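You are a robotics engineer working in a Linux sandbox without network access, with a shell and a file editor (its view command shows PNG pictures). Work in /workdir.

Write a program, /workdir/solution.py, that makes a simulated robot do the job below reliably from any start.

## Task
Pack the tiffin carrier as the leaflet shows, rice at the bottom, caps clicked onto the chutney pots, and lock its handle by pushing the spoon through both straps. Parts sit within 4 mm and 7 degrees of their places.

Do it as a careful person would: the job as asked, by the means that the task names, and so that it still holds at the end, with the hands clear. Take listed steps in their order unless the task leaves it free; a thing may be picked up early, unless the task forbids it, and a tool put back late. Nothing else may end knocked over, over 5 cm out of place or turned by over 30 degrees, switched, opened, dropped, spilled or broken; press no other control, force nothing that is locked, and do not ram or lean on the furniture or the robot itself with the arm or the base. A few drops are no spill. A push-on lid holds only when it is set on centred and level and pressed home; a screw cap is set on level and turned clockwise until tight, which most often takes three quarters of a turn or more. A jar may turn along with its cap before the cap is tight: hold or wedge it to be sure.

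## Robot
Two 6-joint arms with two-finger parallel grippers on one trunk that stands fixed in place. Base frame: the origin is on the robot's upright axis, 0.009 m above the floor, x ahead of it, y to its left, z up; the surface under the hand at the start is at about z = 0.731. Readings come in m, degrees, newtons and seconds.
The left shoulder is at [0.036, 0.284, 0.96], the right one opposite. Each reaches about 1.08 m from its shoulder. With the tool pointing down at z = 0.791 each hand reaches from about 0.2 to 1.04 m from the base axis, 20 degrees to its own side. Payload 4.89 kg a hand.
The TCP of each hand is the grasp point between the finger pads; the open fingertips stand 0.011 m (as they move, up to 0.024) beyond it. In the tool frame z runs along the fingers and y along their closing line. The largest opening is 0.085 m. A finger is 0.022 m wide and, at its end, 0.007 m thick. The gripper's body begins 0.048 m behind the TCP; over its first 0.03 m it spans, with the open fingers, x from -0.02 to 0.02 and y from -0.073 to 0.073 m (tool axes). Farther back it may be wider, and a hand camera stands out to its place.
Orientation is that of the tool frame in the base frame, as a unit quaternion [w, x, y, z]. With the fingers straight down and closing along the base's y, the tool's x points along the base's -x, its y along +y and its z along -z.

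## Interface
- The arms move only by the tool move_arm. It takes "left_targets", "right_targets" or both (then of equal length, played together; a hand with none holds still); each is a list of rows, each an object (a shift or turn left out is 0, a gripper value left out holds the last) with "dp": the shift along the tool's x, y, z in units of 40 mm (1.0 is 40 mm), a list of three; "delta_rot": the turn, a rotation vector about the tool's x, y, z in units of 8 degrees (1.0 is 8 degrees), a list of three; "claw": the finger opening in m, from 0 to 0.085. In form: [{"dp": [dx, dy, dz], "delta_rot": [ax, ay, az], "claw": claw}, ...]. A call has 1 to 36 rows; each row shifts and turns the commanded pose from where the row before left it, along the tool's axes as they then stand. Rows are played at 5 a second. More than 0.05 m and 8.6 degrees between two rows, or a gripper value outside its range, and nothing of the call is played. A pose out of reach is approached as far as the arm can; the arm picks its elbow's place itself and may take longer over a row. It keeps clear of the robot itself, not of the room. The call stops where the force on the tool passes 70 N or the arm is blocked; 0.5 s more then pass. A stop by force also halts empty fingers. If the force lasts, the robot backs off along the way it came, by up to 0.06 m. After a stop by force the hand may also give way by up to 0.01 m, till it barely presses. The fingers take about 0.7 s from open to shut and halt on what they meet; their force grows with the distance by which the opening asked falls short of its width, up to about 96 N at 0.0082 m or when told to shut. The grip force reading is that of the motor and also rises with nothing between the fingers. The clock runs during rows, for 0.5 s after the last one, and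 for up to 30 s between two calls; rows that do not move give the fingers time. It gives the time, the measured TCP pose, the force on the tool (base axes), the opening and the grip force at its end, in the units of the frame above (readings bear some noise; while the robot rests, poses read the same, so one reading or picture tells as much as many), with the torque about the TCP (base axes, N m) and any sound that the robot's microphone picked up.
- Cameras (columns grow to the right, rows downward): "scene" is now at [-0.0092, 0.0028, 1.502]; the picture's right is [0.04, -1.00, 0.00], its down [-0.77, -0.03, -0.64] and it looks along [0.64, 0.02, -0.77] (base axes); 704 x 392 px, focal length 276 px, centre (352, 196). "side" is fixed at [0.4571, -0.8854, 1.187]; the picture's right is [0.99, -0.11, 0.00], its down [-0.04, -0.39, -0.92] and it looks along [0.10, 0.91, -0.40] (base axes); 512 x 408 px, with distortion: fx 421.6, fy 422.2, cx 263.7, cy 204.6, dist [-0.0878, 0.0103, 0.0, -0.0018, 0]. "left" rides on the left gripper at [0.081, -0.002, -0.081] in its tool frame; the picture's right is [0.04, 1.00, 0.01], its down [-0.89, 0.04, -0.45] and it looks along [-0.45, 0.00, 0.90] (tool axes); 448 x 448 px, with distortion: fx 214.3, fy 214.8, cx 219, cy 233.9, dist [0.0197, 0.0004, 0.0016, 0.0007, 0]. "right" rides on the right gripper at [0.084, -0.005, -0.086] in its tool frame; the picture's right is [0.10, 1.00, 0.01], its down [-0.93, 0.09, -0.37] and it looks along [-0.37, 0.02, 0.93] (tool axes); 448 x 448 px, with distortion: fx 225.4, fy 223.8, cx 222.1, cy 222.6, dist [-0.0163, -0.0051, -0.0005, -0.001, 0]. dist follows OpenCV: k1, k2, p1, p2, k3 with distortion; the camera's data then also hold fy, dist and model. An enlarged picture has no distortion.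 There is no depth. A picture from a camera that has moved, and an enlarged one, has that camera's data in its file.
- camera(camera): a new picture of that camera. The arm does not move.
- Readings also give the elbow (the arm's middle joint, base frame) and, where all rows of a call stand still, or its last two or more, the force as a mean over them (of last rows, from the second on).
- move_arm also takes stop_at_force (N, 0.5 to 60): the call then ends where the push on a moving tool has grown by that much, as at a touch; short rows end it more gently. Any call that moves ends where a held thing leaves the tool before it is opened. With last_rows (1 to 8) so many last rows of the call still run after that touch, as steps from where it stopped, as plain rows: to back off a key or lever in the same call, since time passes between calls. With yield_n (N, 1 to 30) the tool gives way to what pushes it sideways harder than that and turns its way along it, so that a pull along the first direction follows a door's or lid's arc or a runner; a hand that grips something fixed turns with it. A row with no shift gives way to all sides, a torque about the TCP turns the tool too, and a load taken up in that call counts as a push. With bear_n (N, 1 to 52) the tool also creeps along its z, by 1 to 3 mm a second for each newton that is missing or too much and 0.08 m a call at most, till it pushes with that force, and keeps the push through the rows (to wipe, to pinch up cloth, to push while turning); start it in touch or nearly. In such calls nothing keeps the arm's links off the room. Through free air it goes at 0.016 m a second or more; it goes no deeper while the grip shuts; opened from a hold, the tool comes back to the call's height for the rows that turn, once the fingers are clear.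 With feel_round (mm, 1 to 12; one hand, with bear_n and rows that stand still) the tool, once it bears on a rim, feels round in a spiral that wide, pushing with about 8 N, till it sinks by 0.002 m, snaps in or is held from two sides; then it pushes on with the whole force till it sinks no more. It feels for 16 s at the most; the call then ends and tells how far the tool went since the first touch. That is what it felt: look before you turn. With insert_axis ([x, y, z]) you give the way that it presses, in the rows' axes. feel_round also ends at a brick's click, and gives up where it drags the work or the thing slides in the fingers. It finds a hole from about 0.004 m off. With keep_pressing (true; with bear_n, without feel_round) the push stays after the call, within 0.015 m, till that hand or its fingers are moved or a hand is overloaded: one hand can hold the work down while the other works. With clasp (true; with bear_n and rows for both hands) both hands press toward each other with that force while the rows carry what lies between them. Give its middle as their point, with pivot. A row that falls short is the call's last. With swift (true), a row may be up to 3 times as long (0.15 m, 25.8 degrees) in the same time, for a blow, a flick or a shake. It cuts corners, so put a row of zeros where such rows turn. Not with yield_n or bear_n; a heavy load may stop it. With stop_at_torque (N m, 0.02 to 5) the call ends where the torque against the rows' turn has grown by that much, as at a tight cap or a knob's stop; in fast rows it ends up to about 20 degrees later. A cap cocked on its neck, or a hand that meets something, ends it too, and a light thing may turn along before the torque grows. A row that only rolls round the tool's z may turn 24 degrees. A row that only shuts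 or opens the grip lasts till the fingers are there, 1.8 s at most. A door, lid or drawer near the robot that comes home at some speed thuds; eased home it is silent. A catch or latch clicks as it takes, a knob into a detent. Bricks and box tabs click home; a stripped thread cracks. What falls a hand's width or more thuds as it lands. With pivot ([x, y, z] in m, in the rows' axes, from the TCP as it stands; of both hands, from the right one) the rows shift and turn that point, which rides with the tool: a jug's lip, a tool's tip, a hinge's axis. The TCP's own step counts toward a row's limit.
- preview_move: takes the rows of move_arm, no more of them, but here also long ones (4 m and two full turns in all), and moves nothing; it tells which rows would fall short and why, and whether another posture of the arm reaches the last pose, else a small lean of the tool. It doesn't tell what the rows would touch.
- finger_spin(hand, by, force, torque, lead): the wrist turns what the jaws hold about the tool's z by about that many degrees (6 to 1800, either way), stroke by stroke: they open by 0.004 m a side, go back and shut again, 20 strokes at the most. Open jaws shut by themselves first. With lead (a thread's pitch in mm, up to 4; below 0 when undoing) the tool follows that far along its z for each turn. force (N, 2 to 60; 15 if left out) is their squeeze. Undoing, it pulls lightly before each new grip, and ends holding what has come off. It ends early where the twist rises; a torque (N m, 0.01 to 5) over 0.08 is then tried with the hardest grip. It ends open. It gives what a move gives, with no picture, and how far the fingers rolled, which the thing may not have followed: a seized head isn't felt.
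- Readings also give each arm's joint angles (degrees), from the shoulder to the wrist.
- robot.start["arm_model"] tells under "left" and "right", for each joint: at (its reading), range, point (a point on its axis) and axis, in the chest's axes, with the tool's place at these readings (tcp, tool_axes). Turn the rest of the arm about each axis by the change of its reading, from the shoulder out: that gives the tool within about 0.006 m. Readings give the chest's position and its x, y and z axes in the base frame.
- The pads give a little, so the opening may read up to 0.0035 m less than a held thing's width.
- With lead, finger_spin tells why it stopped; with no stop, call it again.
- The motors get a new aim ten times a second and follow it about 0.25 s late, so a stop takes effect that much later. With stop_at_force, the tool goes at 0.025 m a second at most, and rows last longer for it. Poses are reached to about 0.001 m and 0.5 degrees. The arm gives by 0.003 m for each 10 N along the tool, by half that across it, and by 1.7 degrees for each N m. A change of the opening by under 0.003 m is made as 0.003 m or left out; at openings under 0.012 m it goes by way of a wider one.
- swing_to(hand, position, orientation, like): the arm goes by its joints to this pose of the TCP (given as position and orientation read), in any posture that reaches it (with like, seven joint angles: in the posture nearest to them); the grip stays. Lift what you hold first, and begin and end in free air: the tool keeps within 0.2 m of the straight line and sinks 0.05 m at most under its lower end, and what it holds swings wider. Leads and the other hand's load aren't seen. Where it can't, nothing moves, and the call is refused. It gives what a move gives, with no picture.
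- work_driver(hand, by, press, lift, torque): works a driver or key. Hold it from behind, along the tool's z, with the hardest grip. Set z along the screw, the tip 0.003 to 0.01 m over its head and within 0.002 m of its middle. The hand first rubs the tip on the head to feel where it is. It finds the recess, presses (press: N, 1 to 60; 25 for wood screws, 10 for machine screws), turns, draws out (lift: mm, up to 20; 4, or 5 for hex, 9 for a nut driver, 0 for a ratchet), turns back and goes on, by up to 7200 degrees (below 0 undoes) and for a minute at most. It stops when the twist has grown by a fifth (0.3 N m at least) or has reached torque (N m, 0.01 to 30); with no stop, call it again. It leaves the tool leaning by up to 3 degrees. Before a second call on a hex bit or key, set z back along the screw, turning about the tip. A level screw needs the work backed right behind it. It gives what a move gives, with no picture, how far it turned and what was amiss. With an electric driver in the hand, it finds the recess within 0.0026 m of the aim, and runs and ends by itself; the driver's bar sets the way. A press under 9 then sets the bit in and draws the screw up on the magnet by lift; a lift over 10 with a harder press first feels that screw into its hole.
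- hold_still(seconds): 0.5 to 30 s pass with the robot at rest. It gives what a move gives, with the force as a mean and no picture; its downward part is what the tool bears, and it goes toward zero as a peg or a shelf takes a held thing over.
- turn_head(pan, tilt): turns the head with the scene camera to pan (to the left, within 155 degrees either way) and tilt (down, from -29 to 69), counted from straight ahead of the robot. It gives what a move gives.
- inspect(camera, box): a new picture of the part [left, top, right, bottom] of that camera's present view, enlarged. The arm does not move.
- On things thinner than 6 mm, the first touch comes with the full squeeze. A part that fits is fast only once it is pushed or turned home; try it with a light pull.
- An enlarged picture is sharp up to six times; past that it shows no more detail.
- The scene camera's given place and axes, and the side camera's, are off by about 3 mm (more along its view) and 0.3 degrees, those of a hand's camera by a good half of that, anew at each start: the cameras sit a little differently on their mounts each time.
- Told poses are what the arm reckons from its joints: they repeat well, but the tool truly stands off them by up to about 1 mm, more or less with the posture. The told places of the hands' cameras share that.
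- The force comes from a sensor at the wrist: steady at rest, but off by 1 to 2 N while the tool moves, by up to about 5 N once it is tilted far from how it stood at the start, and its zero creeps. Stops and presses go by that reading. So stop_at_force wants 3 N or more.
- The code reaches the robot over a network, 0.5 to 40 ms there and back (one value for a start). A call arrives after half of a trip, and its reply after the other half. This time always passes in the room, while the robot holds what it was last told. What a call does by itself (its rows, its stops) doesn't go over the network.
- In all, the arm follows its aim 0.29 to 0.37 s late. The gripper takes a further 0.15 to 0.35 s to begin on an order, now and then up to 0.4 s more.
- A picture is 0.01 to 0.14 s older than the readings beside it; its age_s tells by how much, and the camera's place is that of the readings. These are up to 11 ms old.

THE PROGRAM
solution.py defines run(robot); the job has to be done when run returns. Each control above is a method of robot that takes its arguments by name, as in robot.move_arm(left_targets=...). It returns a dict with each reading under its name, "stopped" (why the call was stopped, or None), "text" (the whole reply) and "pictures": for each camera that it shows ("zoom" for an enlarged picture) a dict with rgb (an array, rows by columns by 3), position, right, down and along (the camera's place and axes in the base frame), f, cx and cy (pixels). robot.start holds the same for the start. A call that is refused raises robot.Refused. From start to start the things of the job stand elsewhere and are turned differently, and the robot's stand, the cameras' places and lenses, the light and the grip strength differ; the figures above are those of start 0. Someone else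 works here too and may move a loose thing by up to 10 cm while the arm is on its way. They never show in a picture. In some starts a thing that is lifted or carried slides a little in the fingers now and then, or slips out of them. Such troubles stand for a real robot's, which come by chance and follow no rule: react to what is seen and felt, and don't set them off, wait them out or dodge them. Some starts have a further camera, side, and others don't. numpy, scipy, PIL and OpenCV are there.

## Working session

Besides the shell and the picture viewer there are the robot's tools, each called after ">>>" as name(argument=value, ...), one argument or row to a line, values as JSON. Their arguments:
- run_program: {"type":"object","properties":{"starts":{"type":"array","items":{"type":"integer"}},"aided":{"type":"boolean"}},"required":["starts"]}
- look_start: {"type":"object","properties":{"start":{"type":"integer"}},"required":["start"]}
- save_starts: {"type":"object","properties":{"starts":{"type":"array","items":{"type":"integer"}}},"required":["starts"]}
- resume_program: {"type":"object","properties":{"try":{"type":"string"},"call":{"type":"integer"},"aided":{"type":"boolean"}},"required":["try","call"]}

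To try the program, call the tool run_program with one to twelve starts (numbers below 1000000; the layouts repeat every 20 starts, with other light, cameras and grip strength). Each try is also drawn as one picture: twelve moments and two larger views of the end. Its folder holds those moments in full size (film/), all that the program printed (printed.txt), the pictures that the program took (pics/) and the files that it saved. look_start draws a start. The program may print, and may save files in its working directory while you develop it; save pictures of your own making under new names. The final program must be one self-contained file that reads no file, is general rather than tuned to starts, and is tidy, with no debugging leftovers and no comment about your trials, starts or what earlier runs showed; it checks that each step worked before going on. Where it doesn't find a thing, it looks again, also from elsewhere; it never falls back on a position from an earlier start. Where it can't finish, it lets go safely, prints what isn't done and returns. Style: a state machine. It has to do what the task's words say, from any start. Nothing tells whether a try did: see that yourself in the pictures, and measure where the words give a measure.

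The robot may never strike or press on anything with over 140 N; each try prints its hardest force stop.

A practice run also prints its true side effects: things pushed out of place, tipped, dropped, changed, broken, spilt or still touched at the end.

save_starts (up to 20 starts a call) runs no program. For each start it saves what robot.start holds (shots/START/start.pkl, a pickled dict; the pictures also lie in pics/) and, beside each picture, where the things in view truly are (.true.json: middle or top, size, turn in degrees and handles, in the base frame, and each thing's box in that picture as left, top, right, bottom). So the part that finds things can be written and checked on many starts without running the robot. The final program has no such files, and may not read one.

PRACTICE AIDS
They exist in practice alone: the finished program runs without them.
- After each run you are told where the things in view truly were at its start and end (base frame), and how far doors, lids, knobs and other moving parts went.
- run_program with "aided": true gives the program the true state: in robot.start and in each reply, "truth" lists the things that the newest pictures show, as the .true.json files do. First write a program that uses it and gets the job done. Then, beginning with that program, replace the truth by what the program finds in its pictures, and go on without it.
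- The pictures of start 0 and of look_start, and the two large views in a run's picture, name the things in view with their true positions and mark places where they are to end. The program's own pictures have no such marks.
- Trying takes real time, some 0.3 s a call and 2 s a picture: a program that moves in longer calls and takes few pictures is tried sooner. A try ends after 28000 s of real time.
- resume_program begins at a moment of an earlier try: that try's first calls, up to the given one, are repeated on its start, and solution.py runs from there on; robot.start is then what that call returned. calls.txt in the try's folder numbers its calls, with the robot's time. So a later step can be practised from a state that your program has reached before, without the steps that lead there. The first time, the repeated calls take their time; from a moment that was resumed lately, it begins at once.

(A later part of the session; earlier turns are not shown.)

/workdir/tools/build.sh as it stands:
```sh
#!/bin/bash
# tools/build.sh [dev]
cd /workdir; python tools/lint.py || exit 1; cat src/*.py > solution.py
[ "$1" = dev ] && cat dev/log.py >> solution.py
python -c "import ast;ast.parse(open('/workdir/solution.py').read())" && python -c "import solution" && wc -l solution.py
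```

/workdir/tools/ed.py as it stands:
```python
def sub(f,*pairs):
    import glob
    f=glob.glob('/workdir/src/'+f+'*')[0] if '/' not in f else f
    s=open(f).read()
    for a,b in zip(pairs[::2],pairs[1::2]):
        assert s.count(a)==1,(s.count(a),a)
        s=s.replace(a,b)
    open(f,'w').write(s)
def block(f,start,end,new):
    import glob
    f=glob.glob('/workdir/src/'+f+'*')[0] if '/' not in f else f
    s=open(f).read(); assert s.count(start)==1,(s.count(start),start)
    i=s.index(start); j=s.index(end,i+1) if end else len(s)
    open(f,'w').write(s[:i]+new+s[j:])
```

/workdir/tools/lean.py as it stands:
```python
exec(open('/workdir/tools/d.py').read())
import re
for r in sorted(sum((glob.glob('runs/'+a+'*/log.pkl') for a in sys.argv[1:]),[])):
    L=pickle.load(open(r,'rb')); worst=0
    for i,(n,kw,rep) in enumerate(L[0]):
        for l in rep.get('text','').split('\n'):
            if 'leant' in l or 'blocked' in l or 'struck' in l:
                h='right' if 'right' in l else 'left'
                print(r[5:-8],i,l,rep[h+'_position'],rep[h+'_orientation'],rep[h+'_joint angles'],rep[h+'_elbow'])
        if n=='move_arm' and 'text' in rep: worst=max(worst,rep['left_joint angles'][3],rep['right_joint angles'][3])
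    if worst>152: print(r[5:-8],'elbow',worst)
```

```bash
cd /workdir && cat src/h_plan.py
```

```text
# ---------------------------------------------------------------------------------------------------- planning

@dataclass
class Hold:
    """How the parts of a kind are gripped and set down."""
    points: list            # the places between the pads, the best first; the fingers close along their y
    width: float
    squeeze: float          # how much less than the width the fingers are told
    bite: float             # how far the fingertips pass the point
    below: float            # how far below the point a corner of a fingertip may reach
    pitches: tuple          # the leans of the hand that will do, the best first
    near: float = 3.0       # how far short of the seat it may come to rest and count as in
    drop: float = 0.0       # how far above the seat soft food is let go
    play: float = 10.0      # how far the fingers open to let go
    leans: tuple = (0,)     # the leans with which the part may be let go
    rises: tuple = (0, 3)   # how much higher it may be gripped where the fingertips lack room
    dip: float = 0.0        # how far the fingertips feel on for the ground under a flat part

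    @property
    def soft(self):
        return self.drop > 0

    @property
    def beyond(self):
        """How far past the seat the hand feels for it."""
        return 0 if self.soft else 8

    def depth(self, pitch, scale):
        """The bite that a lean leaves."""
        lean = np.radians(abs(pitch))
        return min(self.bite * scale, (self.below * scale - 11 * np.sin(lean)) / np.cos(lean))

    def grip(self, point, pitch, scale):
        return point @ down(0, pitch) @ shift(z=self.depth(pitch, scale) - finger_reach(self.width * scale))

    def grips(self, scale):
        """Each (cost, tool pose in the part's frame)."""
        for rise, (rank, point), pitch in product(self.rises, enumerate(self.points), self.pitches):
            shallow = rise + self.bite * scale - self.depth(pitch, scale)
            cost = 0.15 * shallow + 0.04 * (rank // 2) + 0.004 * abs(pitch - self.pitches[0])
            yield cost, self.grip(point.scaled(scale).raised(rise), pitch, scale)

    def best_grip(self, scale):
        return next(self.grips(scale))[1]

    def opposite_grips(self, grip, scale):
        """Where a second hand, leaning out of the way, can take a tin's rim; in the first hand's frame."""
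        point = turn(z=180) @ grip @ down()
        point = point.raised(TIN_HEIGHT * scale - point.p[2])
        return [grip.inverse() @ self.grip(point @ turn(z=yaw), pitch, scale)
                for yaw, pitch in product((0, 180), (31, -31, 36, -36))]


RIM_POINTS = [turn(z=yaw) @ shift(0, y, TIN_HEIGHT) for yaw in (0, 25, -25) for y in (61.3, -61.3)]
STEM_POINTS = [shift(x, 0, 4) @ turn(z=yaw) for x in (15, 0, -15, -30) for yaw in (0, 180)]
STEM_HOLD = Hold(STEM_POINTS, 8.5, 4, 0, 0, (0,), dip=8)
LADDU_HOLD = Hold([LADDU_MIDDLE], 31.5, 0.25, 9, 13, (0, 10, -10, 20, -20, 30, -30),
                  near=5, drop=1.5, play=2.85, leans=(0, 10, -10))
POT_HOLD = Hold([shift(z=21)], 43, 2.2, 8, 9.5, (0, 8, -8, 16, -16), near=4.5, play=3.5)
CAP_HOLD = Hold([shift(z=8.5)], 48.8, 2.5, 6, 6, (0, 8, -8, 16, -16), near=2.7, play=3.5)
HOLDS = {
    RICE_TIN: Hold(RIM_POINTS, 3.5, 10, 13.2, 13.2, (0,), near=8),
    QUARTERED_TIN: Hold(RIM_POINTS, 3.5, 10, 17, 17, (0,), near=2.8),
    GREEN_TIN: Hold(RIM_POINTS, 3.5, 10, 17, 17, (0,), near=2.8),
    IDLI: Hold([shift(z=11.5)], 45.9, 1.5, 10, 10, (0, 12, -12, 22, -22, 32, -32, 42, -42),
               near=5, drop=1.5, play=1.6, leans=(0, 12, -12)),
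    POT: POT_HOLD,
    CAP: CAP_HOLD,
    LADDU: LADDU_HOLD,
    LID: Hold([shift(z=16)], 47.3, 6, 4.8, 4.8, (0, 8, -8), near=2.4),
    HANDLE: Hold([shift(10, 0, 48)], 16.8, 9, 9, 20, (45, 55, 35), near=8),
    SPOON: Hold([shift(77.5, 0, 7.3)], 28.6, 29, 9, 14, (52, 46, 40), near=4, rises=(0, 4)),
    TIPPED_LADDU: replace(LADDU_HOLD, points=[shift(z=11.8)], bite=7, below=20, pitches=(50, 62, 74, 30, -45, -60),
                          leans=(0, 10, -10, 20, -20), rises=(0,)),
    TIPPED_POT: replace(POT_HOLD, points=[shift(z=16)], bite=5, below=13, pitches=(50, 62, 38), rises=(0, 4, 8)),
    ROLLED_POT: Hold([turn(x=90).raised(POT_HEIGHT / 2)], POT_HEIGHT, 3, 0, 0, (0,)),
    UPTURNED_POT: replace(POT_HOLD, points=[turn(x=180).raised(7)], bite=6, below=20, pitches=(0, 20, 40, 60, 80),
                          rises=(0,)),
    UPTURNED_CAP: CAP_HOLD,
    UPTURNED_HANDLE: Hold([shift(z=2)], 24.5, 6, 9, 9, (0,)),
    TOPPLED_HANDLE: Hold([shift(z=18) @ turn(z=yaw) for yaw in (0, 180)], 4.8, 9, 10, 10, (0,)),
    FLAT_SPOON: STEM_HOLD,
    UPTURNED_SPOON: STEM_HOLD,
}


@dataclass
class Step:
    """A line of the leaflet: a part, the earlier step whose part carries it, and its seat on that part."""
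    name: str
    kind: Kind
    base: str
    seat: Pose


STEPS = [
    Step("rice tin", RICE_TIN, "frame", shift(z=FRAME_FLOOR)),
    Step("quartered tin", QUARTERED_TIN, "rice tin", shift(z=TIN_PITCH)),
    *(Step(f"idli {n}", IDLI, "quartered tin", turn(z=135 + 90 * n) @ shift(36.5, 0, TIN_FLOOR)) for n in (1, 2, 3, 4)),
    Step("green tin", GREEN_TIN, "quartered tin", shift(z=TIN_PITCH)),
    *(Step(f"pot {n}", POT, "green tin", shift(0, y, TIN_FLOOR)) for n, y in ((1, -31.5), (2, 31.5))),
    *(Step(f"cap {n}", CAP, f"pot {n}", shift(z=22.2)) for n in (1, 2)),
    *(Step(f"laddu {n}", LADDU, "green tin", shift(x, 0, TIN_FLOOR)) for n, x in ((1, 38.7), (2, -38.7))),
    Step("lid", LID, "green tin", shift(z=TIN_HEIGHT - 3.4)),
    Step("handle", HANDLE, "frame", shift(z=HANDLE_SEAT)),
    Step("spoon", SPOON, "handle", shift(-17, 0, 4.3) @ turn(z=180)),
]


LIFT, OPEN_TO_TAKE, NUDGE_PLAY, SPOON_STROKE = 45 * UP, 10.0, 2.0, 166.0
SURROUNDS = {IDLI: DIVIDER_TOP, LADDU: LINER_TOP}   # what the fingertips have to stay above in the tins


@dataclass
class Visit:
    """A way for the hand to a goal: freely from the top down to the hover, by feel from there on."""
    cost: float
    goal: Pose
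    way: np.ndarray         # from the goal to the hover
    rest: Pose = None       # where the part then is
    top: Pose = None
    helpers: dict = None    # the arm that goes along

    @property
    def hover(self):
        return self.goal.moved(self.way)


def cheapest(choices):
    return min((choice for choice in choices if choice and choice.cost < np.inf), key=attrgetter("cost"), default=None)


def aloft(arm, bench, tool, load=None):
    """The pose raised until hand and load are at the safe height, with room for the load to sag.

    Where the reach is short, that room is given up and the hand leans towards the shoulder.
    """
    load = np.zeros((1, 3)) if load is None else load
    low = min(lowest_point(tool, 10), (tool @ load)[:, 2].min())
    axis = unit(np.cross(UP, arm.shoulder - tool.p))
    for lean, sag in [(0, 8), (0, 4)] + [(lean, lean) for lean in range(0, 16, 3)]:
        dip = np.linalg.norm(load, axis=1).max() * np.sin(np.radians(sag))
        pose = Pose(tool.p, turn(*lean * axis).axes @ tool.axes).raised(max(bench.safe_height + dip - low, 0))
        if arm.reaches(pose):
            break
    return pose


def risk(arm, obstacles, path, opening):
    """A cost that grows as a hand comes near things, and is infinite where it would touch one."""
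    gaps = np.min([clearances(obstacles, tool, opening) for pose in path for tool in arm.hands(pose).values()], axis=0)
    return np.inf if gaps.min(initial=20) < 1 else np.exp(-gaps / 4).sum()


def cramped(arm, bench, tool):
    """Whether a hand leans so far that its camera comes near the table, or its wrist near anything."""
    return any((pose @ hand.camera.mount.p)[2] < bench.table + 30
               or any(point[2] < bench.top(point, 70) for point in hand.undersides(pose))
               for hand, pose in arm.hands(tool).items())


def safest(arm, bench, part, visits, opening, load=None):
    """The visit that costs least once its risk and the wrist's turn are counted in, if any can be made."""
    twist = arm.posture(arm.goal)[1]
    visits = [replace(visit, cost=visit.cost + 0.0004 * abs(arm.posture(visit.goal)[1] - twist), helpers=arm.helpers)
              for visit in visits if arm.reaches(visit.goal) and arm.reaches(visit.hover)]
    obstacles = visits and bench.obstacles(visits[0].goal.p, 350 if arm.helpers else 220, part)
    bounds = [visit.cost + risk(arm, obstacles, [visit.goal], opening) for visit in visits]
    best = None
    for index in np.argsort(bounds):
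        if bounds[index] >= (best.cost - 0.01 if best else np.inf):
            break
        visit = visits[index]
        top = aloft(arm, bench, visit.hover, load)
        if arm.reaches(top) and not cramped(arm, bench, visit.goal):
            path = arm.steps(top, visit.hover, 150) + arm.steps(visit.hover, visit.goal, 90)
            best = cheapest([best, replace(visit, cost=visit.cost + risk(arm, obstacles, path, opening), top=top)])
    return best


def ways_in(bench, kind, seat, goal):
    """The ways from a goal to its hover that suit a kind of part."""
    if not bench.in_carrier(seat.p):
        return [LIFT]
    if kind is SPOON:
        return [seat.axes[:, 0] * SPOON_STROKE * bench.scale]
    if not kind.small:
        return [bench.frame.pose @ (UP * (STRAP_TOP * bench.scale + 8)) - seat.p]
    height = (30 if kind is CAP else 50) * bench.scale
    return [UP * height] + [unit(UP - goal.axes[:, 2]) * height] * (kind is IDLI)


def plan_release(arm, bench, part, seat, grip, kind=None):
    """The safest way to set a part on a seat, given the tool's pose in the part's frame."""
    kind, hold, scale = kind or part.kind, HOLDS[kind or part.kind], bench.scale
    pivot, visits, inside = Pose(3 * UP, grip.axes), [], bench.in_carrier(seat.p)
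    floor = scale * (SURROUNDS.get(kind, -np.inf) - TIN_FLOOR) if inside else bench.board.p[2] - seat.p[2]
    for lean in hold.leans:
        leant = pivot @ turn(y=lean) @ pivot.inverse()
        height = max(0.15 * abs(lean) + hold.drop, floor + 2.2 - lowest_point(leant @ grip, hold.width * scale))
        if height > (20 if hold.soft else 5):   # it would have too far to fall
            continue
        cost = 0.006 * abs(lean) + 0.02 * height
        for yaw in range(0, 360, kind.period if (inside or kind is SPOON) and kind.period else 15):
            rest = seat.raised(height) @ turn(z=yaw) @ leant
            visits += [Visit(cost, rest @ grip, way, rest) for way in ways_in(bench, kind, seat, rest @ grip)]
    return safest(arm, bench, part, visits, hold.width * scale + hold.play, grip.inverse() @ (scale * kind.solid))


def plan_put_down(arm, bench, part, held):
    """The way to a free spot. If none is clear, the hand stays turned as it is and has to go by feel."""
    spots = bench.free_spots(part)
    for spot in spots:
        if visit := plan_release(arm, bench, part, spot, held.inverse()):
            return visit
    goal = arm.drawn_in(arm.goal.moved(spots[0].p - (arm.goal @ held).p))
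    return Visit(0, goal, LIFT, goal @ held, arm.drawn_in(goal.raised(arm.goal.p[2] - goal.p[2])))


MEETING_TURNS = [turn(*lean) @ down(yaw) for angle in (25, 45, 70, 90) for lean in circle(angle, 0, 36)
                 for yaw in range(0, 360, 30)]


def plan_hand_over(arm, bench, part, grip):
    """Where in mid-air the other hand can best take a fallen part from this one, by the grip that its seat needs."""
    kind, scale, other = part.kind.proper, bench.scale, arm.other
    upright, proper_grip = grip.inverse() @ part.kind.lie.scaled(scale), HOLDS[kind].best_grip(scale)
    giver, opening = gripper_points(HOLDS[part.kind].width * scale + 5), HOLDS[kind].width * scale + OPEN_TO_TAKE
    offsets = [upright @ turn(z=yaw) @ proper_grip for yaw in range(0, 360, kind.period or 15)]
    risks = {offset: risk(other, [giver], [offset, offset @ shift(z=-30)], opening) for offset in offsets}
    place, visits = (arm.parking.p + other.parking.p) / 2 + (110, 0, 0), []
    for offset, meeting in product(sorted(risks, key=risks.get)[:2], MEETING_TURNS):
        tool = meeting.moved(place)
        hands = (arm, tool), (other, tool @ offset)
        if all(hand.side * (pose @ hand.wrist - place)[1] > 60 for hand, pose in hands):
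            lowest = min(place[2] - kind.radius * scale, *(hand.lowest(pose) - 30 for hand, pose in hands))
            cost = risks[offset] + 0.03 * sum(hand.strain(pose) for hand, pose in hands)
            visits.append(Visit(cost, tool.raised(bench.safe_height - lowest), LIFT, helpers={other: offset}))
    return cheapest(visits)


def way_to_meeting(arm, tool):
    """The poses on the way to a steep lean: the hand first turns, then leans, then comes forward."""
    back = tool @ shift(z=-90)
    return [down(arm.yaw(tool)).moved(back.p), back]


def alike(tool, other):
    return np.linalg.norm(tool.p - other.p) < 5 and abs(tool.axes[:, 1] @ other.axes[:, 1]) > 0.94


def plan_take(arm, bench, part, seat, helper=None):
    """The safest way to take a part so that it can then be set on a seat.

    Grasps that failed before cost more, and so do those with one finger lower than the other.
    """
    kind, hold, scale = part.kind, HOLDS[part.kind], bench.scale
    if kind.lie and not plan_release(arm.other, bench, part, seat, HOLDS[kind.proper].best_grip(scale), kind.proper):
        return None
    best, floor, width = None, min(bench.table, bench.solid(part)[:, 2].min()), hold.width * scale
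    for cost, grip in hold.grips(scale):
        goals = [part.pose @ turn(z=yaw) @ grip for yaw in range(0, 360, kind.period or 15)]
        visits = [Visit(cost + 0.2 * sum(alike(goal, tried) for tried in part.grasps) + abs(goal.axes[2, 1]) / 2,
                        goal, LIFT) for goal in goals if lowest_point(goal, width) > floor + 1]
        teams = [arm.helped_by({helper: offset}) for offset in hold.opposite_grips(grip, scale)] if helper else [arm]
        for team in teams if not best or cost < best.cost else ():
            take = safest(team, bench, part, visits, width + OPEN_TO_TAKE, grip.inverse() @ (scale * kind.solid))
            if not take or take is not cheapest([best, take]):
                continue
            release = (plan_hand_over(arm, bench, part, grip) if kind.lie
                       else plan_release(team, bench, part, seat, grip))
            if release and team.turns_as_one(take.goal, release.goal):
                best = cheapest([best, replace(take, cost=take.cost + release.cost)])
    return best


def plan_nudge(arm, bench, idli, seat):
    """The safest way to bring the fingertips down beside an idli, just above the dividers and in line with its seat."""
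    opening, visits = HOLDS[IDLI].width * bench.scale + 2 * NUDGE_PLAY, []
    floor = seat.p[2] + bench.scale * (DIVIDER_TOP - TIN_FLOOR) + 2.2
    for yaw, pitch in product(range(0, 360, 15), (0, 12, -12)):
        tool = Pose(idli.pose.p, seat.axes) @ down(yaw, pitch) @ shift(z=-finger_reach(opening))
        tool = tool.raised(floor - lowest_point(tool, opening))
        miss = np.cross(tool.axes[:, 1], seat.p - idli.pose.p)[2]
        visits += [Visit(0.08 * miss ** 2, tool, way) for way in ways_in(bench, IDLI, seat, tool)]
    return safest(arm, bench, idli, visits, opening)


def plan_press(arm, bench, cap):
    """The safest way to bring the shut fingertips, or their lower edge if the hand leans, onto a cap's middle."""
    top = cap.pose.levelled().raised(11 * bench.scale)
    tips = {pitch: shift(11 * np.sign(pitch), 0, -finger_reach(0)) for pitch in (0, 10, -10)}
    visits = [Visit(0.02 * abs(pitch), top @ down(yaw, pitch) @ tips[pitch], 20 * UP)
              for yaw, pitch in product(range(0, 360, 15), tips)]
    return safest(arm, bench, cap, visits, 0)


SWINGS = sorted(range(-165, 181, 15), key=abs)


def vantages(arm, bench, point, directions, distance=300, yaw=None):
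    """Poses from which an arm's camera sees a point, leaning the directions towards the arm as far as need be."""
    inward = unit((arm.parking.p - point) * (1, 1, 0))
    leaflets = [bench.solid(part) for part in bench.parts if part.kind is LEAFLET]
    yaw = arm.yaw(arm.goal) if yaw is None else yaw

    def free(pose):
        return (arm.reaches(pose) and lowest_point(pose, 10) > bench.safe_height
                and clearances(leaflets, pose, WIDE_OPEN).min(initial=20) >= 20)

    for lean in np.arange(0, 1.5, 0.15):
        poses, last = [], yaw
        for direction in np.array(directions):
            pose = next(filter(free, (arm.viewpoint(point, direction + lean * inward, distance + further, last + change)
                                      for further in (0, 40, 90) for change in SWINGS)), None)
            if not pose:
                break
            poses, last = poses + [pose], arm.yaw(pose)
        else:
            return poses
    raise Trouble(f"the {arm.name} camera can't get a view of that place")
```

```bash
cd /workdir && cat src/g_arm.py src/f_bench.py
```

```text
# -------------------------------------------------------------------------------------------------------- arms

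class Arm:
    """One arm with its gripper and camera. While the other arm helps it to carry, both move as one."""

    ROW_SHIFT, ROW_TURN, ROWS_A_SECOND, ROWS_A_CALL = 40.0, 8.0, 5, 36
    GIVE = 1.7                              # degrees for each newton metre on the tool
    ROOM_LEFT, ROOM_RIGHT = 535.0, 720.0    # how far the bench runs on beside the carrier
    BERTH = 170.0                           # how far camera and wrist stay from the other, parked hand
    ABREAST = 80.0                          # how far the left wrist stays left of the right one when both carry

    def __init__(self, robot, name):
        self.robot, self.name = robot, name
        self.side = 1 if name == "left" else -1
        self.reading = robot.start
        self.goal = self.pose
        self.row_axes = self.pose.axes
        self.camera = Camera(robot, name, self.pose)

        model = robot.start["arm_model"][name]
        joints, axes = 1000 * np.array(model["point"]), np.array(model["axis"])
        self.shoulder = joints[0] + 1000 * np.array(robot.start["chest position"])
        self.span = sum(np.linalg.norm(np.cross(joints[b] - joints[a], axes[1])) for a, b in ((1, 3), (3, 4)))
        self.wrist_aside = (joints[5] - joints[0]) @ axes[1]
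        self.wrist_link = abs((joints[6] - joints[5]) @ axes[5])
        self.wrist = -UP * abs((1000 * np.array(model["tcp"]) - joints[5]) @ axes[6])
        self.parking = down().moved(self.shoulder + (440, self.wrist_aside, 220))
        self.neighbour = self.parking.p * (1, -1, 1)
        self.board = turn(z=90)
        self.other = None
        self.helpers = {}       # the arm that helps, with its tool's pose in this tool's frame
        self.margin = 0.0       # how much it keeps in hand of its reach and of its room
        self.clicked = False

    # ---- readings

    @property
    def pose(self):
        w, x, y, z = self.reading[self.name + "_orientation"]
        axes = Rotation.from_quat([x, y, z, w]).as_matrix()
        return Pose(1000 * np.array(self.reading[self.name + "_position"]), axes)

    @property
    def opening(self):
        return min(1000 * self.reading[self.name + "_gripper_width"], WIDE_OPEN)

    @property
    def squeeze(self):
        return self.reading[self.name + "_grip_force"]

    @property
    def force(self):
        return np.linalg.norm(self.reading[self.name + "_force"])

    @property
    def touched(self):
        return "force" in str(self.reading["stopped"])

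    @property
    def arrived(self):
        """Whether the hands are where they were sent. An arm that is in its own way stops short without a word."""
        return all(np.linalg.norm(arm.pose.p - arm.goal.p) < 4 for arm in self.team)

    @property
    def mishap(self):
        if "left the tool" in str(self.reading["stopped"]):
            return Trouble("it slipped")
        return Trouble(f"the {self.name} arm did not get where it was sent")

    # ---- reach

    @property
    def team(self):
        return {self: Pose(), **self.helpers}

    def hands(self, tool):
        """Each arm that goes along to a tool pose, with the pose of its own tool."""
        return {arm: tool @ offset for arm, offset in self.team.items()}

    def helped_by(self, helpers):
        """A stand-in for this arm to plan with, which leaves a margin for the load to shift."""
        arm = copy(self)
        arm.helpers, arm.margin = helpers, 12.0
        return arm

    def posture(self, tool):
        """The arm's heading at a tool pose, the tool's turn against that, and where the forearm ends."""
        wrist = tool @ self.wrist - self.shoulder
        heading = np.arctan2(wrist[1], wrist[0]) - np.arcsin(np.clip(self.wrist_aside / np.hypot(*wrist[:2]), -1, 1))
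        across = np.array([-np.sin(heading), np.cos(heading), 0])
        joint = wrist - self.wrist_link * unit(np.cross(tool.axes[:, 2], across)) - self.wrist_aside * across
        return np.degrees(heading), wrap((tool @ turn(y=180)).yaw - np.degrees(heading)), joint

    def yaw(self, tool):
        """The tool's turn about the upright, counted the way round that the wrist turns."""
        return sum(self.posture(tool)[:2])

    def leeway(self, tool):
        """How far a pose lies within the joints' ranges and keeps the arm off itself, its stand and the walls."""
        _, twist, joint = self.posture(tool)
        aside, stretch = (self.board.inverse() @ (self.shoulder + joint))[0], np.linalg.norm(joint)
        return min(2 * (155 - abs(twist)), np.hypot(*joint[:2]) - 130, stretch - 163, self.span - 12 - stretch,
                   self.ROOM_LEFT - aside, self.ROOM_RIGHT + aside, max(joint[0] - 175, joint[2] + 80))

    def reaches(self, tool):
        """Whether a pose is in range and keeps the arms off each other."""
        hands = self.hands(tool).items()
        if self.helpers:
            room = (sum(arm.side * (pose @ arm.wrist)[1] for arm, pose in hands) - self.ABREAST) / 2
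        else:
            gaps = tool @ [self.camera.mount.p, self.wrist] - self.neighbour
            room = np.hypot(apart(gaps, 0), np.minimum(gaps[:, 2], 0)).min() - self.BERTH
        return room > self.margin and all(arm.leeway(pose) > self.margin for arm, pose in hands)

    def strain(self, tool):
        """A cost that grows as the hand leans, above all sideways, where the wrist's axes fall into line."""
        across = turn(z=self.posture(tool)[0]).axes[:, 1]
        sideways = abs(tool.axes[:, 2] @ across)
        wound_up = tool.axes[:, 0] @ unit(np.cross(tool.axes[:, 2], across))
        if tool.axes[2, 2] > 0.2 or sideways > 0.82 or wound_up > 0.75 or self.leeway(tool) < 20:
            return np.inf
        return (1 + tool.axes[2, 2]) ** 2 + sideways ** 4 + 0.1 * wound_up

    def undersides(self, tool):
        """Points a little below the forearm and the wrist's three joints."""
        heading, _, joint = self.posture(tool)
        across = turn(z=heading).axes[:, 1]
        elbow = (joint + unit(np.cross(joint, across)) * np.sqrt(max(self.span ** 2 - joint @ joint, 0))) / 2
        links = np.r_[np.linspace(joint, elbow, 5), joint + np.outer((0.5, 1), self.wrist_aside * across)]
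        return np.r_[self.shoulder + links, [tool @ self.wrist]] - 70 * UP

    def lowest(self, tool):
        return min(lowest_point(tool, 10), *self.undersides(tool)[:, 2])

    def turns_as_one(self, start, end):
        """Whether the wrists of both hands can turn the same way round from one pose to another."""
        return np.ptp([arm.yaw(end @ offset) - arm.yaw(start @ offset) for arm, offset in self.team.items()]) < 180

    def drawn_in(self, pose):
        """The pose, moved level towards the parking place until it is within reach."""
        inward = unit(sum(arm.parking.p - pose.p for arm in self.team) * (1, 1, 0))
        return next(filter(self.reaches, (pose.moved(way * inward) for way in range(0, 200, 10))), pose)

    # ---- moves

    def steps(self, start, end, speed):
        """Poses along a straight line, one a row, turning the way round that the wrist allows."""
        yaws = self.yaw(start), self.yaw(end)
        leans = [(down(yaw).inverse() @ pose).rotation for pose, yaw in zip((start, end), yaws)]
        swing = abs(yaws[1] - yaws[0]) + np.linalg.norm(leans[1] - leans[0])
        count = int(max(np.linalg.norm(end.p - start.p) * self.ROWS_A_SECOND / speed,
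                        swing * len(self.team) / self.ROW_TURN)) + 1
        line = np.linspace(np.r_[start.p, leans[0], yaws[0]], np.r_[end.p, leans[1], yaws[1]], count + 1)
        return [(down(at[6]) @ turn(*at[3:6])).moved(at[:3]) for at in line[1:]]

    def row_to(self, pose, opening):
        """The row that takes the goal to a pose. The robot rounds each row, so the next makes up for that."""
        step = np.round((pose.p - self.goal.p) @ self.row_axes, 1)
        twist = np.round((self.goal.inverse() @ pose).rotation, 2)
        self.goal = self.goal.moved(self.row_axes @ step) @ turn(*twist)
        self.row_axes = self.row_axes @ turn(*twist).axes
        row = {"dp": (step / self.ROW_SHIFT).tolist(), "delta_rot": (twist / self.ROW_TURN).tolist()}
        return row if opening is None else {**row, "claw": float(np.clip(opening, 0, WIDE_OPEN)) / 1000}

    def play(self, *rows, **options):
        """Plays a list of rows, or one for each hand, and tells whether they ran to their end."""
        targets = {arm.name + "_targets": own for arm, own in zip(self.team, cycle(rows))}
        reading = self.robot.move_arm(**targets, **options)
        for arm in self.team:
            arm.reading = reading
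        self.clicked |= "snap" in reading["text"].partition("heard:")[2]
        return not reading["stopped"] and "out of reach" not in reading["text"]

    def catch_up(self, turned=False):
        """Lets the next rows count from where the hands truly are."""
        for arm in self.team:
            if turned:
                arm.row_axes = (turn(*-self.GIVE * np.array(arm.reading[arm.name + "_torque"])) @ arm.pose).axes
            arm.goal = Pose(arm.pose.p, arm.row_axes if turned else arm.goal.axes)

    def try_move(self, *poses, speed=200.0, opening=None, rest=1, **options):
        """Moves through the poses and tells whether the hand got there."""
        path = [self.goal]
        for pose in poses:
            path += self.steps(path[-1], pose, speed)
        path += path[-1:] * rest
        for first in range(1, len(path), self.ROWS_A_CALL):
            rows = [[arm.row_to(pose @ offset, opening) for pose in path[first:first + self.ROWS_A_CALL]]
                    for arm, offset in self.team.items()]
            if not self.play(*rows, **options):
                turning = np.abs([row["delta_rot"] for row in rows[0]]).sum() * self.ROW_TURN > 0.2
                self.catch_up(turning or len(rows) > 1 or not self.touched)
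                return False
        return True

    def move(self, *poses, **options):
        """Moves through the poses into free air, and makes sure by the reading that the hand is there."""
        most = self.force + 7
        for way in (poses, poses[-1:], poses[-1:]):
            if self.force > most or not self.try_move(*way, **options):
                break
            if self.arrived:
                return
            self.catch_up(turned=True)
        raise self.mishap

    def travel(self, pose, speed=200.0, **options):
        """Moves through free air on a way that stays within reach."""
        self.move(*map(self.drawn_in, self.steps(self.goal, pose, speed)[:-1]), pose, speed=speed, **options)

    def settle(self, pose):
        """Goes to a pose close by, unless something is in the way, making up for what the arm stands off its goal."""
        for arm in self.team:
            arm.goal = arm.pose
        if self.squeeze > 5:    # hands that hold the same thing must stay as they are to each other
            self.helpers = {helper: self.pose.inverse() @ helper.pose for helper in self.helpers}
        if not (self.try_move(pose, speed=24, rest=2, stop_at_force=4) or self.touched):
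            raise self.mishap

    def feel(self, pose, force, speed=20.0, near=0.0):
        """Moves until the hand meets something that doesn't give; returns how far short of the pose it is."""
        short = np.inf
        while not self.try_move(pose, speed=speed, stop_at_force=force):
            before, short = short, np.linalg.norm(pose.p - self.pose.p)
            if not self.touched:
                raise self.mishap
            if short < near or short > before - 0.7:
                return short
        if not self.arrived:
            self.catch_up(turned=True)
            raise self.mishap
        return 0.0

    def standing_off(self, tool, helping):
        """A helping hand's pose, moved away from this hand's."""
        return helping.moved(70 * unit((helping @ self.wrist - tool @ self.wrist) * (1, 1, 0)))

    def join(self, helper, offset, tool, opening):
        """Brings both hands from their parking places to a pose, first the one on whose side of the bench it is."""
        self.travel(self.parking)
        stations = {self: tool, helper: helper.drawn_in(self.standing_off(tool, tool @ offset))}
        for arm in sorted(stations, key=lambda arm: apart(arm.parking.p, tool.p)):
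            arm.travel(stations[arm], opening=opening)
        helper.move(tool @ offset, speed=80)
        self.helpers = {helper: offset}

    def part_ways(self):
        helpers, self.helpers = self.helpers, {}
        for helper in helpers:
            helper.move(helper.drawn_in(self.standing_off(self.goal, helper.goal)), speed=80)
            helper.travel(helper.parking)

    # ---- fingers and camera

    def claw(self, opening):
        self.play([{"claw": float(np.clip(opening, 0, WIDE_OPEN)) / 1000}, {}, {}])

    def pinches(self, force=0.35):
        """Whether the fingers press on something with a force. A light touch takes several readings to tell."""
        forces = [] if self.reading["stopped"] else [self.squeeze]
        while len(forces) < 3 and sum(forces) < 3 * force:
            self.play([{}])
            forces.append(self.squeeze)
        return sum(forces) >= 3 * force and any(arm.opening > 1.5 for arm in self.team)

    def spans(self, width):
        return all(abs(arm.opening - width) < min(4.5, 0.7 * width) for arm in self.team)

    def view(self, point, radius):
        return self.camera.view(point, radius, self.pose, self.opening)

    def viewpoint(self, point, direction, distance, yaw):
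        """The pose whose camera sees a point, clear of the fingers, from a direction."""
        direction = unit(np.array(direction, float))
        lean = turn(*np.degrees(np.arccos(direction[2])) * unit(np.cross(UP, direction)))
        return (lean @ down(yaw, 8)).moved(point + distance * direction) @ Pose(-self.camera.mount.p)


# ------------------------------------------------------------------------------------------- what is on the bench

@dataclass(eq=False)
class Part:
    kind: Kind
    pose: Pose
    loose: bool = True
    tries: int = 0
    slips: int = 0
    grasps: tuple = ()      # the tool poses in which it has been taken so far
    off_axis: np.ndarray = field(default_factory=lambda: np.zeros(3))   # of a stacked tin: how far from the frame's


class Bench:
    """Where the parts are, as last seen. The board's frame is that of the carrier: x to the left, y to the robot."""

    def __init__(self, frame_pose, scale):
        self.board, self.scale = frame_pose, scale
        self.frame = Part(FRAME, frame_pose, loose=False)
        self.parts = [self.frame]
        self.rests = None       # where the spoon lay, once it has been taken

    def anchor(self, frame_pose, scale):
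        """Takes a better measurement of the frame, and carries the other parts along."""
        for part in self.parts:
            part.pose = Pose(frame_pose.p + (part.pose.p - self.board.p) * scale / self.scale, part.pose.axes)
        self.board = self.frame.pose = frame_pose
        self.scale = scale

    def loose(self, kind=None):
        return [part for part in self.parts if part.loose and kind in (None, part.kind.proper)]

    def solid(self, part):
        return part.pose @ (part.kind.solid * (1 if part.kind is LEAFLET else self.scale))

    def obstacles(self, point, radius, but):
        """Points on each thing that stands near a place."""
        solids = [self.solid(part) for part in self.parts if part is not but]
        solids.append(self.board @ (self.scale * BOARD_SOLID))
        if self.rests:
            solids.append(self.rests @ (self.scale * RESTS_SOLID))
        return [points for solid in solids if len(points := solid[apart(solid, point) < radius])]

    @property
    def table(self):
        return self.board.p[2] - BOARD_HEIGHT * self.scale

    @property
    def safe_height(self):
        """Nothing but the leaflet reaches this high."""
        return max(self.solid(part)[:, 2].max() for part in self.parts if part.kind is not LEAFLET) + 16

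    def top(self, point, radius):
        """The height of whatever stands within a radius of a place."""
        return max((points[:, 2].max() for points in self.obstacles(point, radius, None)), default=self.table)

    def aside(self, point):
        """How far a point lies to the left of the carrier."""
        return (self.board.inverse() @ point)[..., 0]

    def within(self, point):
        """Whether a point lies on the stretch of the bench that belongs to the job."""
        return np.all(np.abs(self.board.inverse() @ point) < (570, 340, 200))

    def neighbours(self, part):
        """The loose parts close to a part, with that part itself, the nearest first."""
        gaps = {other: apart(other.pose.p, part.pose.p) - other.kind.radius / 2 for other in self.loose()}
        return [other for other in sorted(gaps, key=gaps.get) if gaps[other] < part.kind.radius / 2 + 85]

    def in_carrier(self, point):
        return apart(point, self.frame.pose.p) < TIN_RADIUS * self.scale

    def contents(self, tin):
        return [part for part in self.parts if tin.kind in TINS and part.kind.small
                and apart(part.pose.p, tin.pose.p) < TIN_RADIUS and 0 < part.pose.p[2] - tin.pose.p[2] < TIN_PITCH]

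    def vacant(self, point, part):
        """Whether a part can be at a point: not under the table, and not in the place of what looks like it."""
        kinds = part.kind.proper, LID if part.kind in (IDLI, *FALLEN_POTS) else None
        likes = [other for other in self.parts if other is not part and other.kind.proper in kinds]
        return point[2] > self.table - 6 and all(apart(other.pose.p, point) > part.kind.radius for other in likes)

    def covered(self, view, point, parts):
        """Whether a view shows a point within the outline of one of the parts."""
        pixel = tuple(map(float, view.pixels(point)))
        outlines = (part.kind.plain.seen(part.pose, self.scale, view.pose.p) for part in parts)
        hulls = [self.solid(part) if part.kind is LEAFLET else outline.points[outline.sense > 0]
                 for part, outline in zip(parts, outlines)]
        return any(cv2.pointPolygonTest(cv2.convexHull(np.float32(view.pixels(hull))), pixel, False) > 0
                   for hull in hulls)

    def notice(self, sights):
        """Takes in what is new in some (view, middle, extent), and forgets the places that parts have left."""
        screens = [part for part in self.parts if not part.loose]
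        for kind, (count, _, _) in SIGNS.items():
            count -= sum(part.kind is kind for part in screens)
            if count == 0 or kind is LEAFLET or kind is not kind.proper:
                continue
            finds = [find for view, around, extent in sights
                     for find in recognise(kind, view, around, extent, self.scale)
                     if self.within(find.pose.p) and not self.covered(view, find.pose.p + UP * kind.level, screens)]
            seen = []
            for find in sorted(finds, key=lambda find: -find.quality):
                known = [part for part in self.loose(kind) if apart(part.pose.p, find.pose.p) < 24]
                if not known and len(seen) < count:
                    known = [Part(kind, find.pose)]
                    self.parts += known
                seen += [part for part in known if part not in seen]
            gone = [part for part in self.loose(kind) if part not in seen and (len(seen) == count or any(
                np.all(np.abs(part.pose.p - around)[:2] < extent) for _, around, extent in sights))]
            for part in gone[:max(len(self.loose(kind)) - count, 0)]:
                self.parts.remove(part)
            screens += self.loose(kind)

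    def strays(self, kind, sight, rigour, on_top=False):
        """Each (quality, part) that may be a missing one, however it has fallen; on top of others or beside them."""
        for form in (form for form in SIGNS if form.proper is kind):
            for find in recognise(form, *sight, self.scale, rigour, on_steel=on_top and form in (HANDLE, SPOON)):
                part, point = Part(form, find.pose), find.pose.p
                in_sight = on_top or not self.covered(sight[0], point + UP * form.level, self.parts)
                if in_sight and self.within(point) and self.vacant(point, part):
                    yield find.quality, part

    def free_spots(self, part):
        """Some places on the board with room round them, the best first. The spoon goes back on its rests."""
        spots = self.board @ (self.scale * lattice(span(-300, 300, 15), span(-20, 150, 15), 0))
        others = np.vstack([self.solid(other)[::3] for other in self.parts if other is not part])
        room = np.array([apart(others, spot).min() for spot in spots]) - part.kind.radius * self.scale
        merits = np.minimum(room, 50) + 0.1 * apart(spots, self.board.p) - 0.12 * np.abs(self.aside(spots))
        chosen = []
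        for index in np.argsort(-merits):
            if room[index] >= min(room.max(), 5) and all(apart(spots[index], spot) > 70 for spot in chosen):
                chosen.append(spots[index])
        rests = [self.rests] if part.kind.proper is SPOON and self.rests else []
        return rests + [Pose(spot, self.board.axes) for spot in chosen[:4]]
```

```bash
cd /workdir && python tools/e.py 072; python tools/lean.py 072 | tail -20; cat tmp/sl.py | head -40
```

```text
072_start241 quar 0.0 idli 2.8/1.4/3.1/1.9 gree 0.0 pot 2.4/1.0 ladd 0.8/0.8 lid 1.0 hand 1.0 spoo 0.7
072_start245 quar 1.0 idli 2.0/1.0/1.0/1.6 gree 1.0 pot 0.3/1.1 ladd 1.3/0.5 lid 1.4 hand 1.0 spoo 1.0
072_start250 quar 1.0 idli 1.2/3.3/1.0/2.0 gree 0.0 pot 1.0/0.5 ladd 1.1/1.2 lid 1.4 hand 1.4 spoo 1.5
072_start251 quar 1.0 idli 1.8/1.2/1.2/2.5 gree 1.4 pot 0.9/1.2 ladd 0.6/0.9 lid 2.2 hand 1.0 spoo 0.9
072_start252 quar 1.0 idli 0.9/2.3/2.5/2.8 gree 1.4 pot 2.6/1.0 ladd 1.7/0.8 lid 1.0 hand 1.0
072_start253 quar 1.0 idli 2.2/2.8/1.5/1.5 gree 0.0 pot 0.3/1.1 ladd 1.0/1.0 lid 0.0 hand 1.4 spoo 2.5
072_start254 quar 1.0 idli 2.0/1.1/2.4/2.4 gree 2.2 pot 1.9/1.1 ladd 2.2/1.0 lid 1.4 hand 1.0 spoo 0.1
072_start255 quar 1.4 idli 1.0/3.1/1.3/0.6 gree 2.2 pot 1.1/1.1 ladd 0.9/0.2 lid 2.2 hand 2.2 spoo 1.3
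072_start256 quar 1.4 idli 3.0/2.0/1.2/1.2 gree 1.0 pot 0.7/0.7 ladd 1.2/1.1 lid 0.0 hand 0.0 spoo 1.1
072_start257 quar 0.0 idli 2.7/0.7/1.7/0.9 gree 1.0 pot 0.6/1.7 ladd 1.4/1.0 lid 1.4 hand 1.4 spoo 1.4
072_start258 quar 2.0 idli 0.7/2.0/1.2/2.0 gree 0.0 pot 1.0/1.1 ladd 1.6/0.8 lid 1.4 hand 1.0 spoo 1.1
072_start259 quar 1.0 idli 2.1/0.8/0.9/1.2 gree 1.4 pot 1.0/1.5 ladd 2.0/0.3 lid 0.0 hand 1.4 spoo 0.3
quartered tin 12 [1.  1.4 1.8 2. ]
idli 48 [1.7 2.8 3.1 3.3]
green tin 12 [1.  2.2 2.2 2.2]
pot 24 [1.1 1.9 2.4 2.6]
laddu 24 [1.  1.7 2.  2.2]
lid 12 [1.4 2.2 2.2 2.2]
handle 12 [1.  1.4 2.  2.2]
spoon 11 [1.1 1.5 2.2 2.5]
072_start252 elbow 152.5
072_start256 elbow 154.3
072_start258 elbow 156.7
import re,glob,sys,numpy as np
n=0;ns=0
for r in sorted(glob.glob('runs/0[2-9]*/trace.txt')):
    if int(r[5:8]) not in (27,28,32,34,49,51,52,54,55,62) and int(r[5:8])<63: continue
    L=open(r).read().split('\n'); T={int(l.split()[0]):float(l.split()[1]) for l in open(r[:-9]+'calls.txt') if l.split()[0].isdigit()}
    n+=1;any_=0;k=0
    for i,l in enumerate(L):
        m=re.match(r' *(\d+) ([A-Z_]{3,}) (.*)',l)
        if m: st=m[2];name=m[3]
        if "'stop_at_force': 5" in l or "'stop_at_force': 9" in l:
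            c=int(l.split()[0]); t0=T[c-1]; p0=np.array(re.search(r'\[(.*?)\]',l)[1].split(),float); k+=1
        if 'left the tool' in l or 'thud' in l:
            c=int(l.split()[0]); p=np.array(re.search(r'\[(.*?)\]',l)[1].split(),float)
            print(r[5:-10],st,name,'t %.1f..%.1f'%(T[c-1]-t0,T[c]-t0),'dz %.0f dxy %.0f'%(p[2]-p0[2]+45,np.hypot(*(p-p0)[:2])),'thud' in l,'left the tool' in l); any_=1
    ns+=any_
print(n,ns)
```

```bash
cd /workdir && python tmp/sl.py | awk '{print $1,$2,$3,$4,$(NF-5),$(NF-4),$(NF-3),$(NF-2),$(NF-1),$NF}' | tail -60
```

```text
027_start2 TAKE rice tin dz 45 dxy 0 False True
027_start2 TAKE quartered tin dz 137 dxy 0 False True
027_start5 PRESS cap 1 dz 141 dxy 378 False True
027_start9 TAKE pot 1 dz 203 dxy 0 True True
027_start9 PRESS cap 1 dz 162 dxy 328 False True
027_start9 PLACE handle t dz 203 dxy 161 True False
027_start9 CHECK handle t dz 253 dxy 95 True False
028_start26 TAKE spoon right dz 45 dxy 0 False True
028_start29 AIM cap 1 dz 224 dxy 342 True True
028_start43 TAKE pot 2 dz 192 dxy 0 True True
028_start43 TAKE spoon right dz 45 dxy 0 False True
028_start43 TAKE spoon right dz 226 dxy 1 True True
032_start41 TAKE pot 2 dz 45 dxy 0 False True
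032_start41 TAKE pot 2 dz 30 dxy 1 False True
032_start41 TAKE pot 2 dz 45 dxy 0 False True
032_start62 TAKE spoon right dz 156 dxy 1 False True
034_start60 AIM pot 2 dz 210 dxy 322 True True
034_start60 TAKE handle right dz 45 dxy 0 False True
034_start68 AIM lid t dz 208 dxy 171 True True
049_start143 TAKE lid right dz 143 dxy 1 False True
049_start143 TAKE handle right dz 147 dxy 0 False True
049_start148 TAKE pot 1 dz 45 dxy 0 False True
049_start149 TAKE quartered tin dz 45 dxy 0 False True
052_start142 TAKE handle right dz 120 dxy 1 False True
052_start164 TAKE rice tin dz 45 dxy 0 False True
052_start164 TAKE rice tin dz 45 dxy 0 False True
054_start189 TAKE pot 2 dz 45 dxy 0 False True
054_start189 AIM cap 2 dz 207 dxy 250 True True
055_start202 TAKE pot 2 dz 45 dxy 0 False True
055_start205 TAKE pot 2 dz 196 dxy 0 True True
055_start205 TAKE pot 2 dz 45 dxy 0 False True
062_start113 AIM pot 2 dz 208 dxy 308 True True
062_start116 TAKE pot 1 dz 115 dxy 0 False True
062_start38 TAKE handle right dz 160 dxy 1 False True
062_start38 TAKE spoon right dz 244 dxy 2 True True
062_start57 SET_ASIDE laddu 2 dz 211 dxy 236 True False
062_start57 AIM laddu 2 dz 223 dxy 325 True False
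063_start226 TAKE spoon right dz 132 dxy 2 False True
063_start233 AIM pot 1 dz 208 dxy 265 True True
063_start236 TAKE spoon right dz 45 dxy 0 False True
063_start237 TAKE cap 1 dz 216 dxy 1 True True
063_start237 TAKE spoon right dz 257 dxy 1 True True
063_start57 TAKE lid right dz 45 dxy 0 False True
072_start245 TAKE handle right dz 45 dxy 0 False True
072_start252 AIM cap 2 dz 203 dxy 97 True True
072_start252 TAKE spoon right dz 254 dxy 1 True True
072_start252 RECOVER spoon t dz 254 dxy 1 True False
072_start253 TAKE pot 2 dz 45 dxy 0 False True
072_start253 TAKE spoon right dz 45 dxy 0 False True
```

```bash
cd /workdir && ls runs/072_start252 runs/072_start252/film
```

```text
runs/072_start252:
calls.txt
film
film.png
log.pkl
pics
printed.txt
solution.py
trace.txt

runs/072_start252/film:
00_0s.png
01_54s.png
02_99s.png
03_182s.png
04_288s.png
05_453s.png
06_630s.png
07_870s.png
08_1074s.png
09_1332s.png
10_1560s.png
11_1877s.png
```

```bash
cd /workdir && bash tools/build.sh && wc -l solution.py && head -40 solution.py && grep -n "truth\|open(\|pickle" solution.py
```

```text
2269 solution.py
2269 solution.py
"""Packs the tiffin carrier as its leaflet shows and locks the handle with the spoon.

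Lengths are in millimetres and angles in degrees, in the robot's base frame. A part's own frame has its origin in
the middle of its foot, z up, and x along its straps, lugs or length. Sizes are nominal: the cameras measure the
one factor by which the set at hand differs from them.
"""
from copy import copy
from dataclasses import dataclass, field, replace
from enum import Enum, auto
from functools import lru_cache, partial
from itertools import cycle, product
from operator import attrgetter, itemgetter

import cv2
import numpy as np
from scipy.spatial.transform import Rotation


class Trouble(Exception):
    """A step did not go as it should."""


# ---------------------------------------------------------------------------------------------------- geometry

UP = np.array([0.0, 0.0, 1.0])


class Pose:
    """A rigid placement. It is applied to another pose, or to points, with @."""

    def __init__(self, p=(0, 0, 0), axes=np.eye(3)):
        self.p = np.array(p, float)
        self.axes = np.array(axes, float)

    def __matmul__(self, other):
        if isinstance(other, Pose):
            return Pose(self.p + self.axes @ other.p, self.axes @ other.axes)
        return np.asarray(other) @ self.axes.T + self.p

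    def inverse(self):
```

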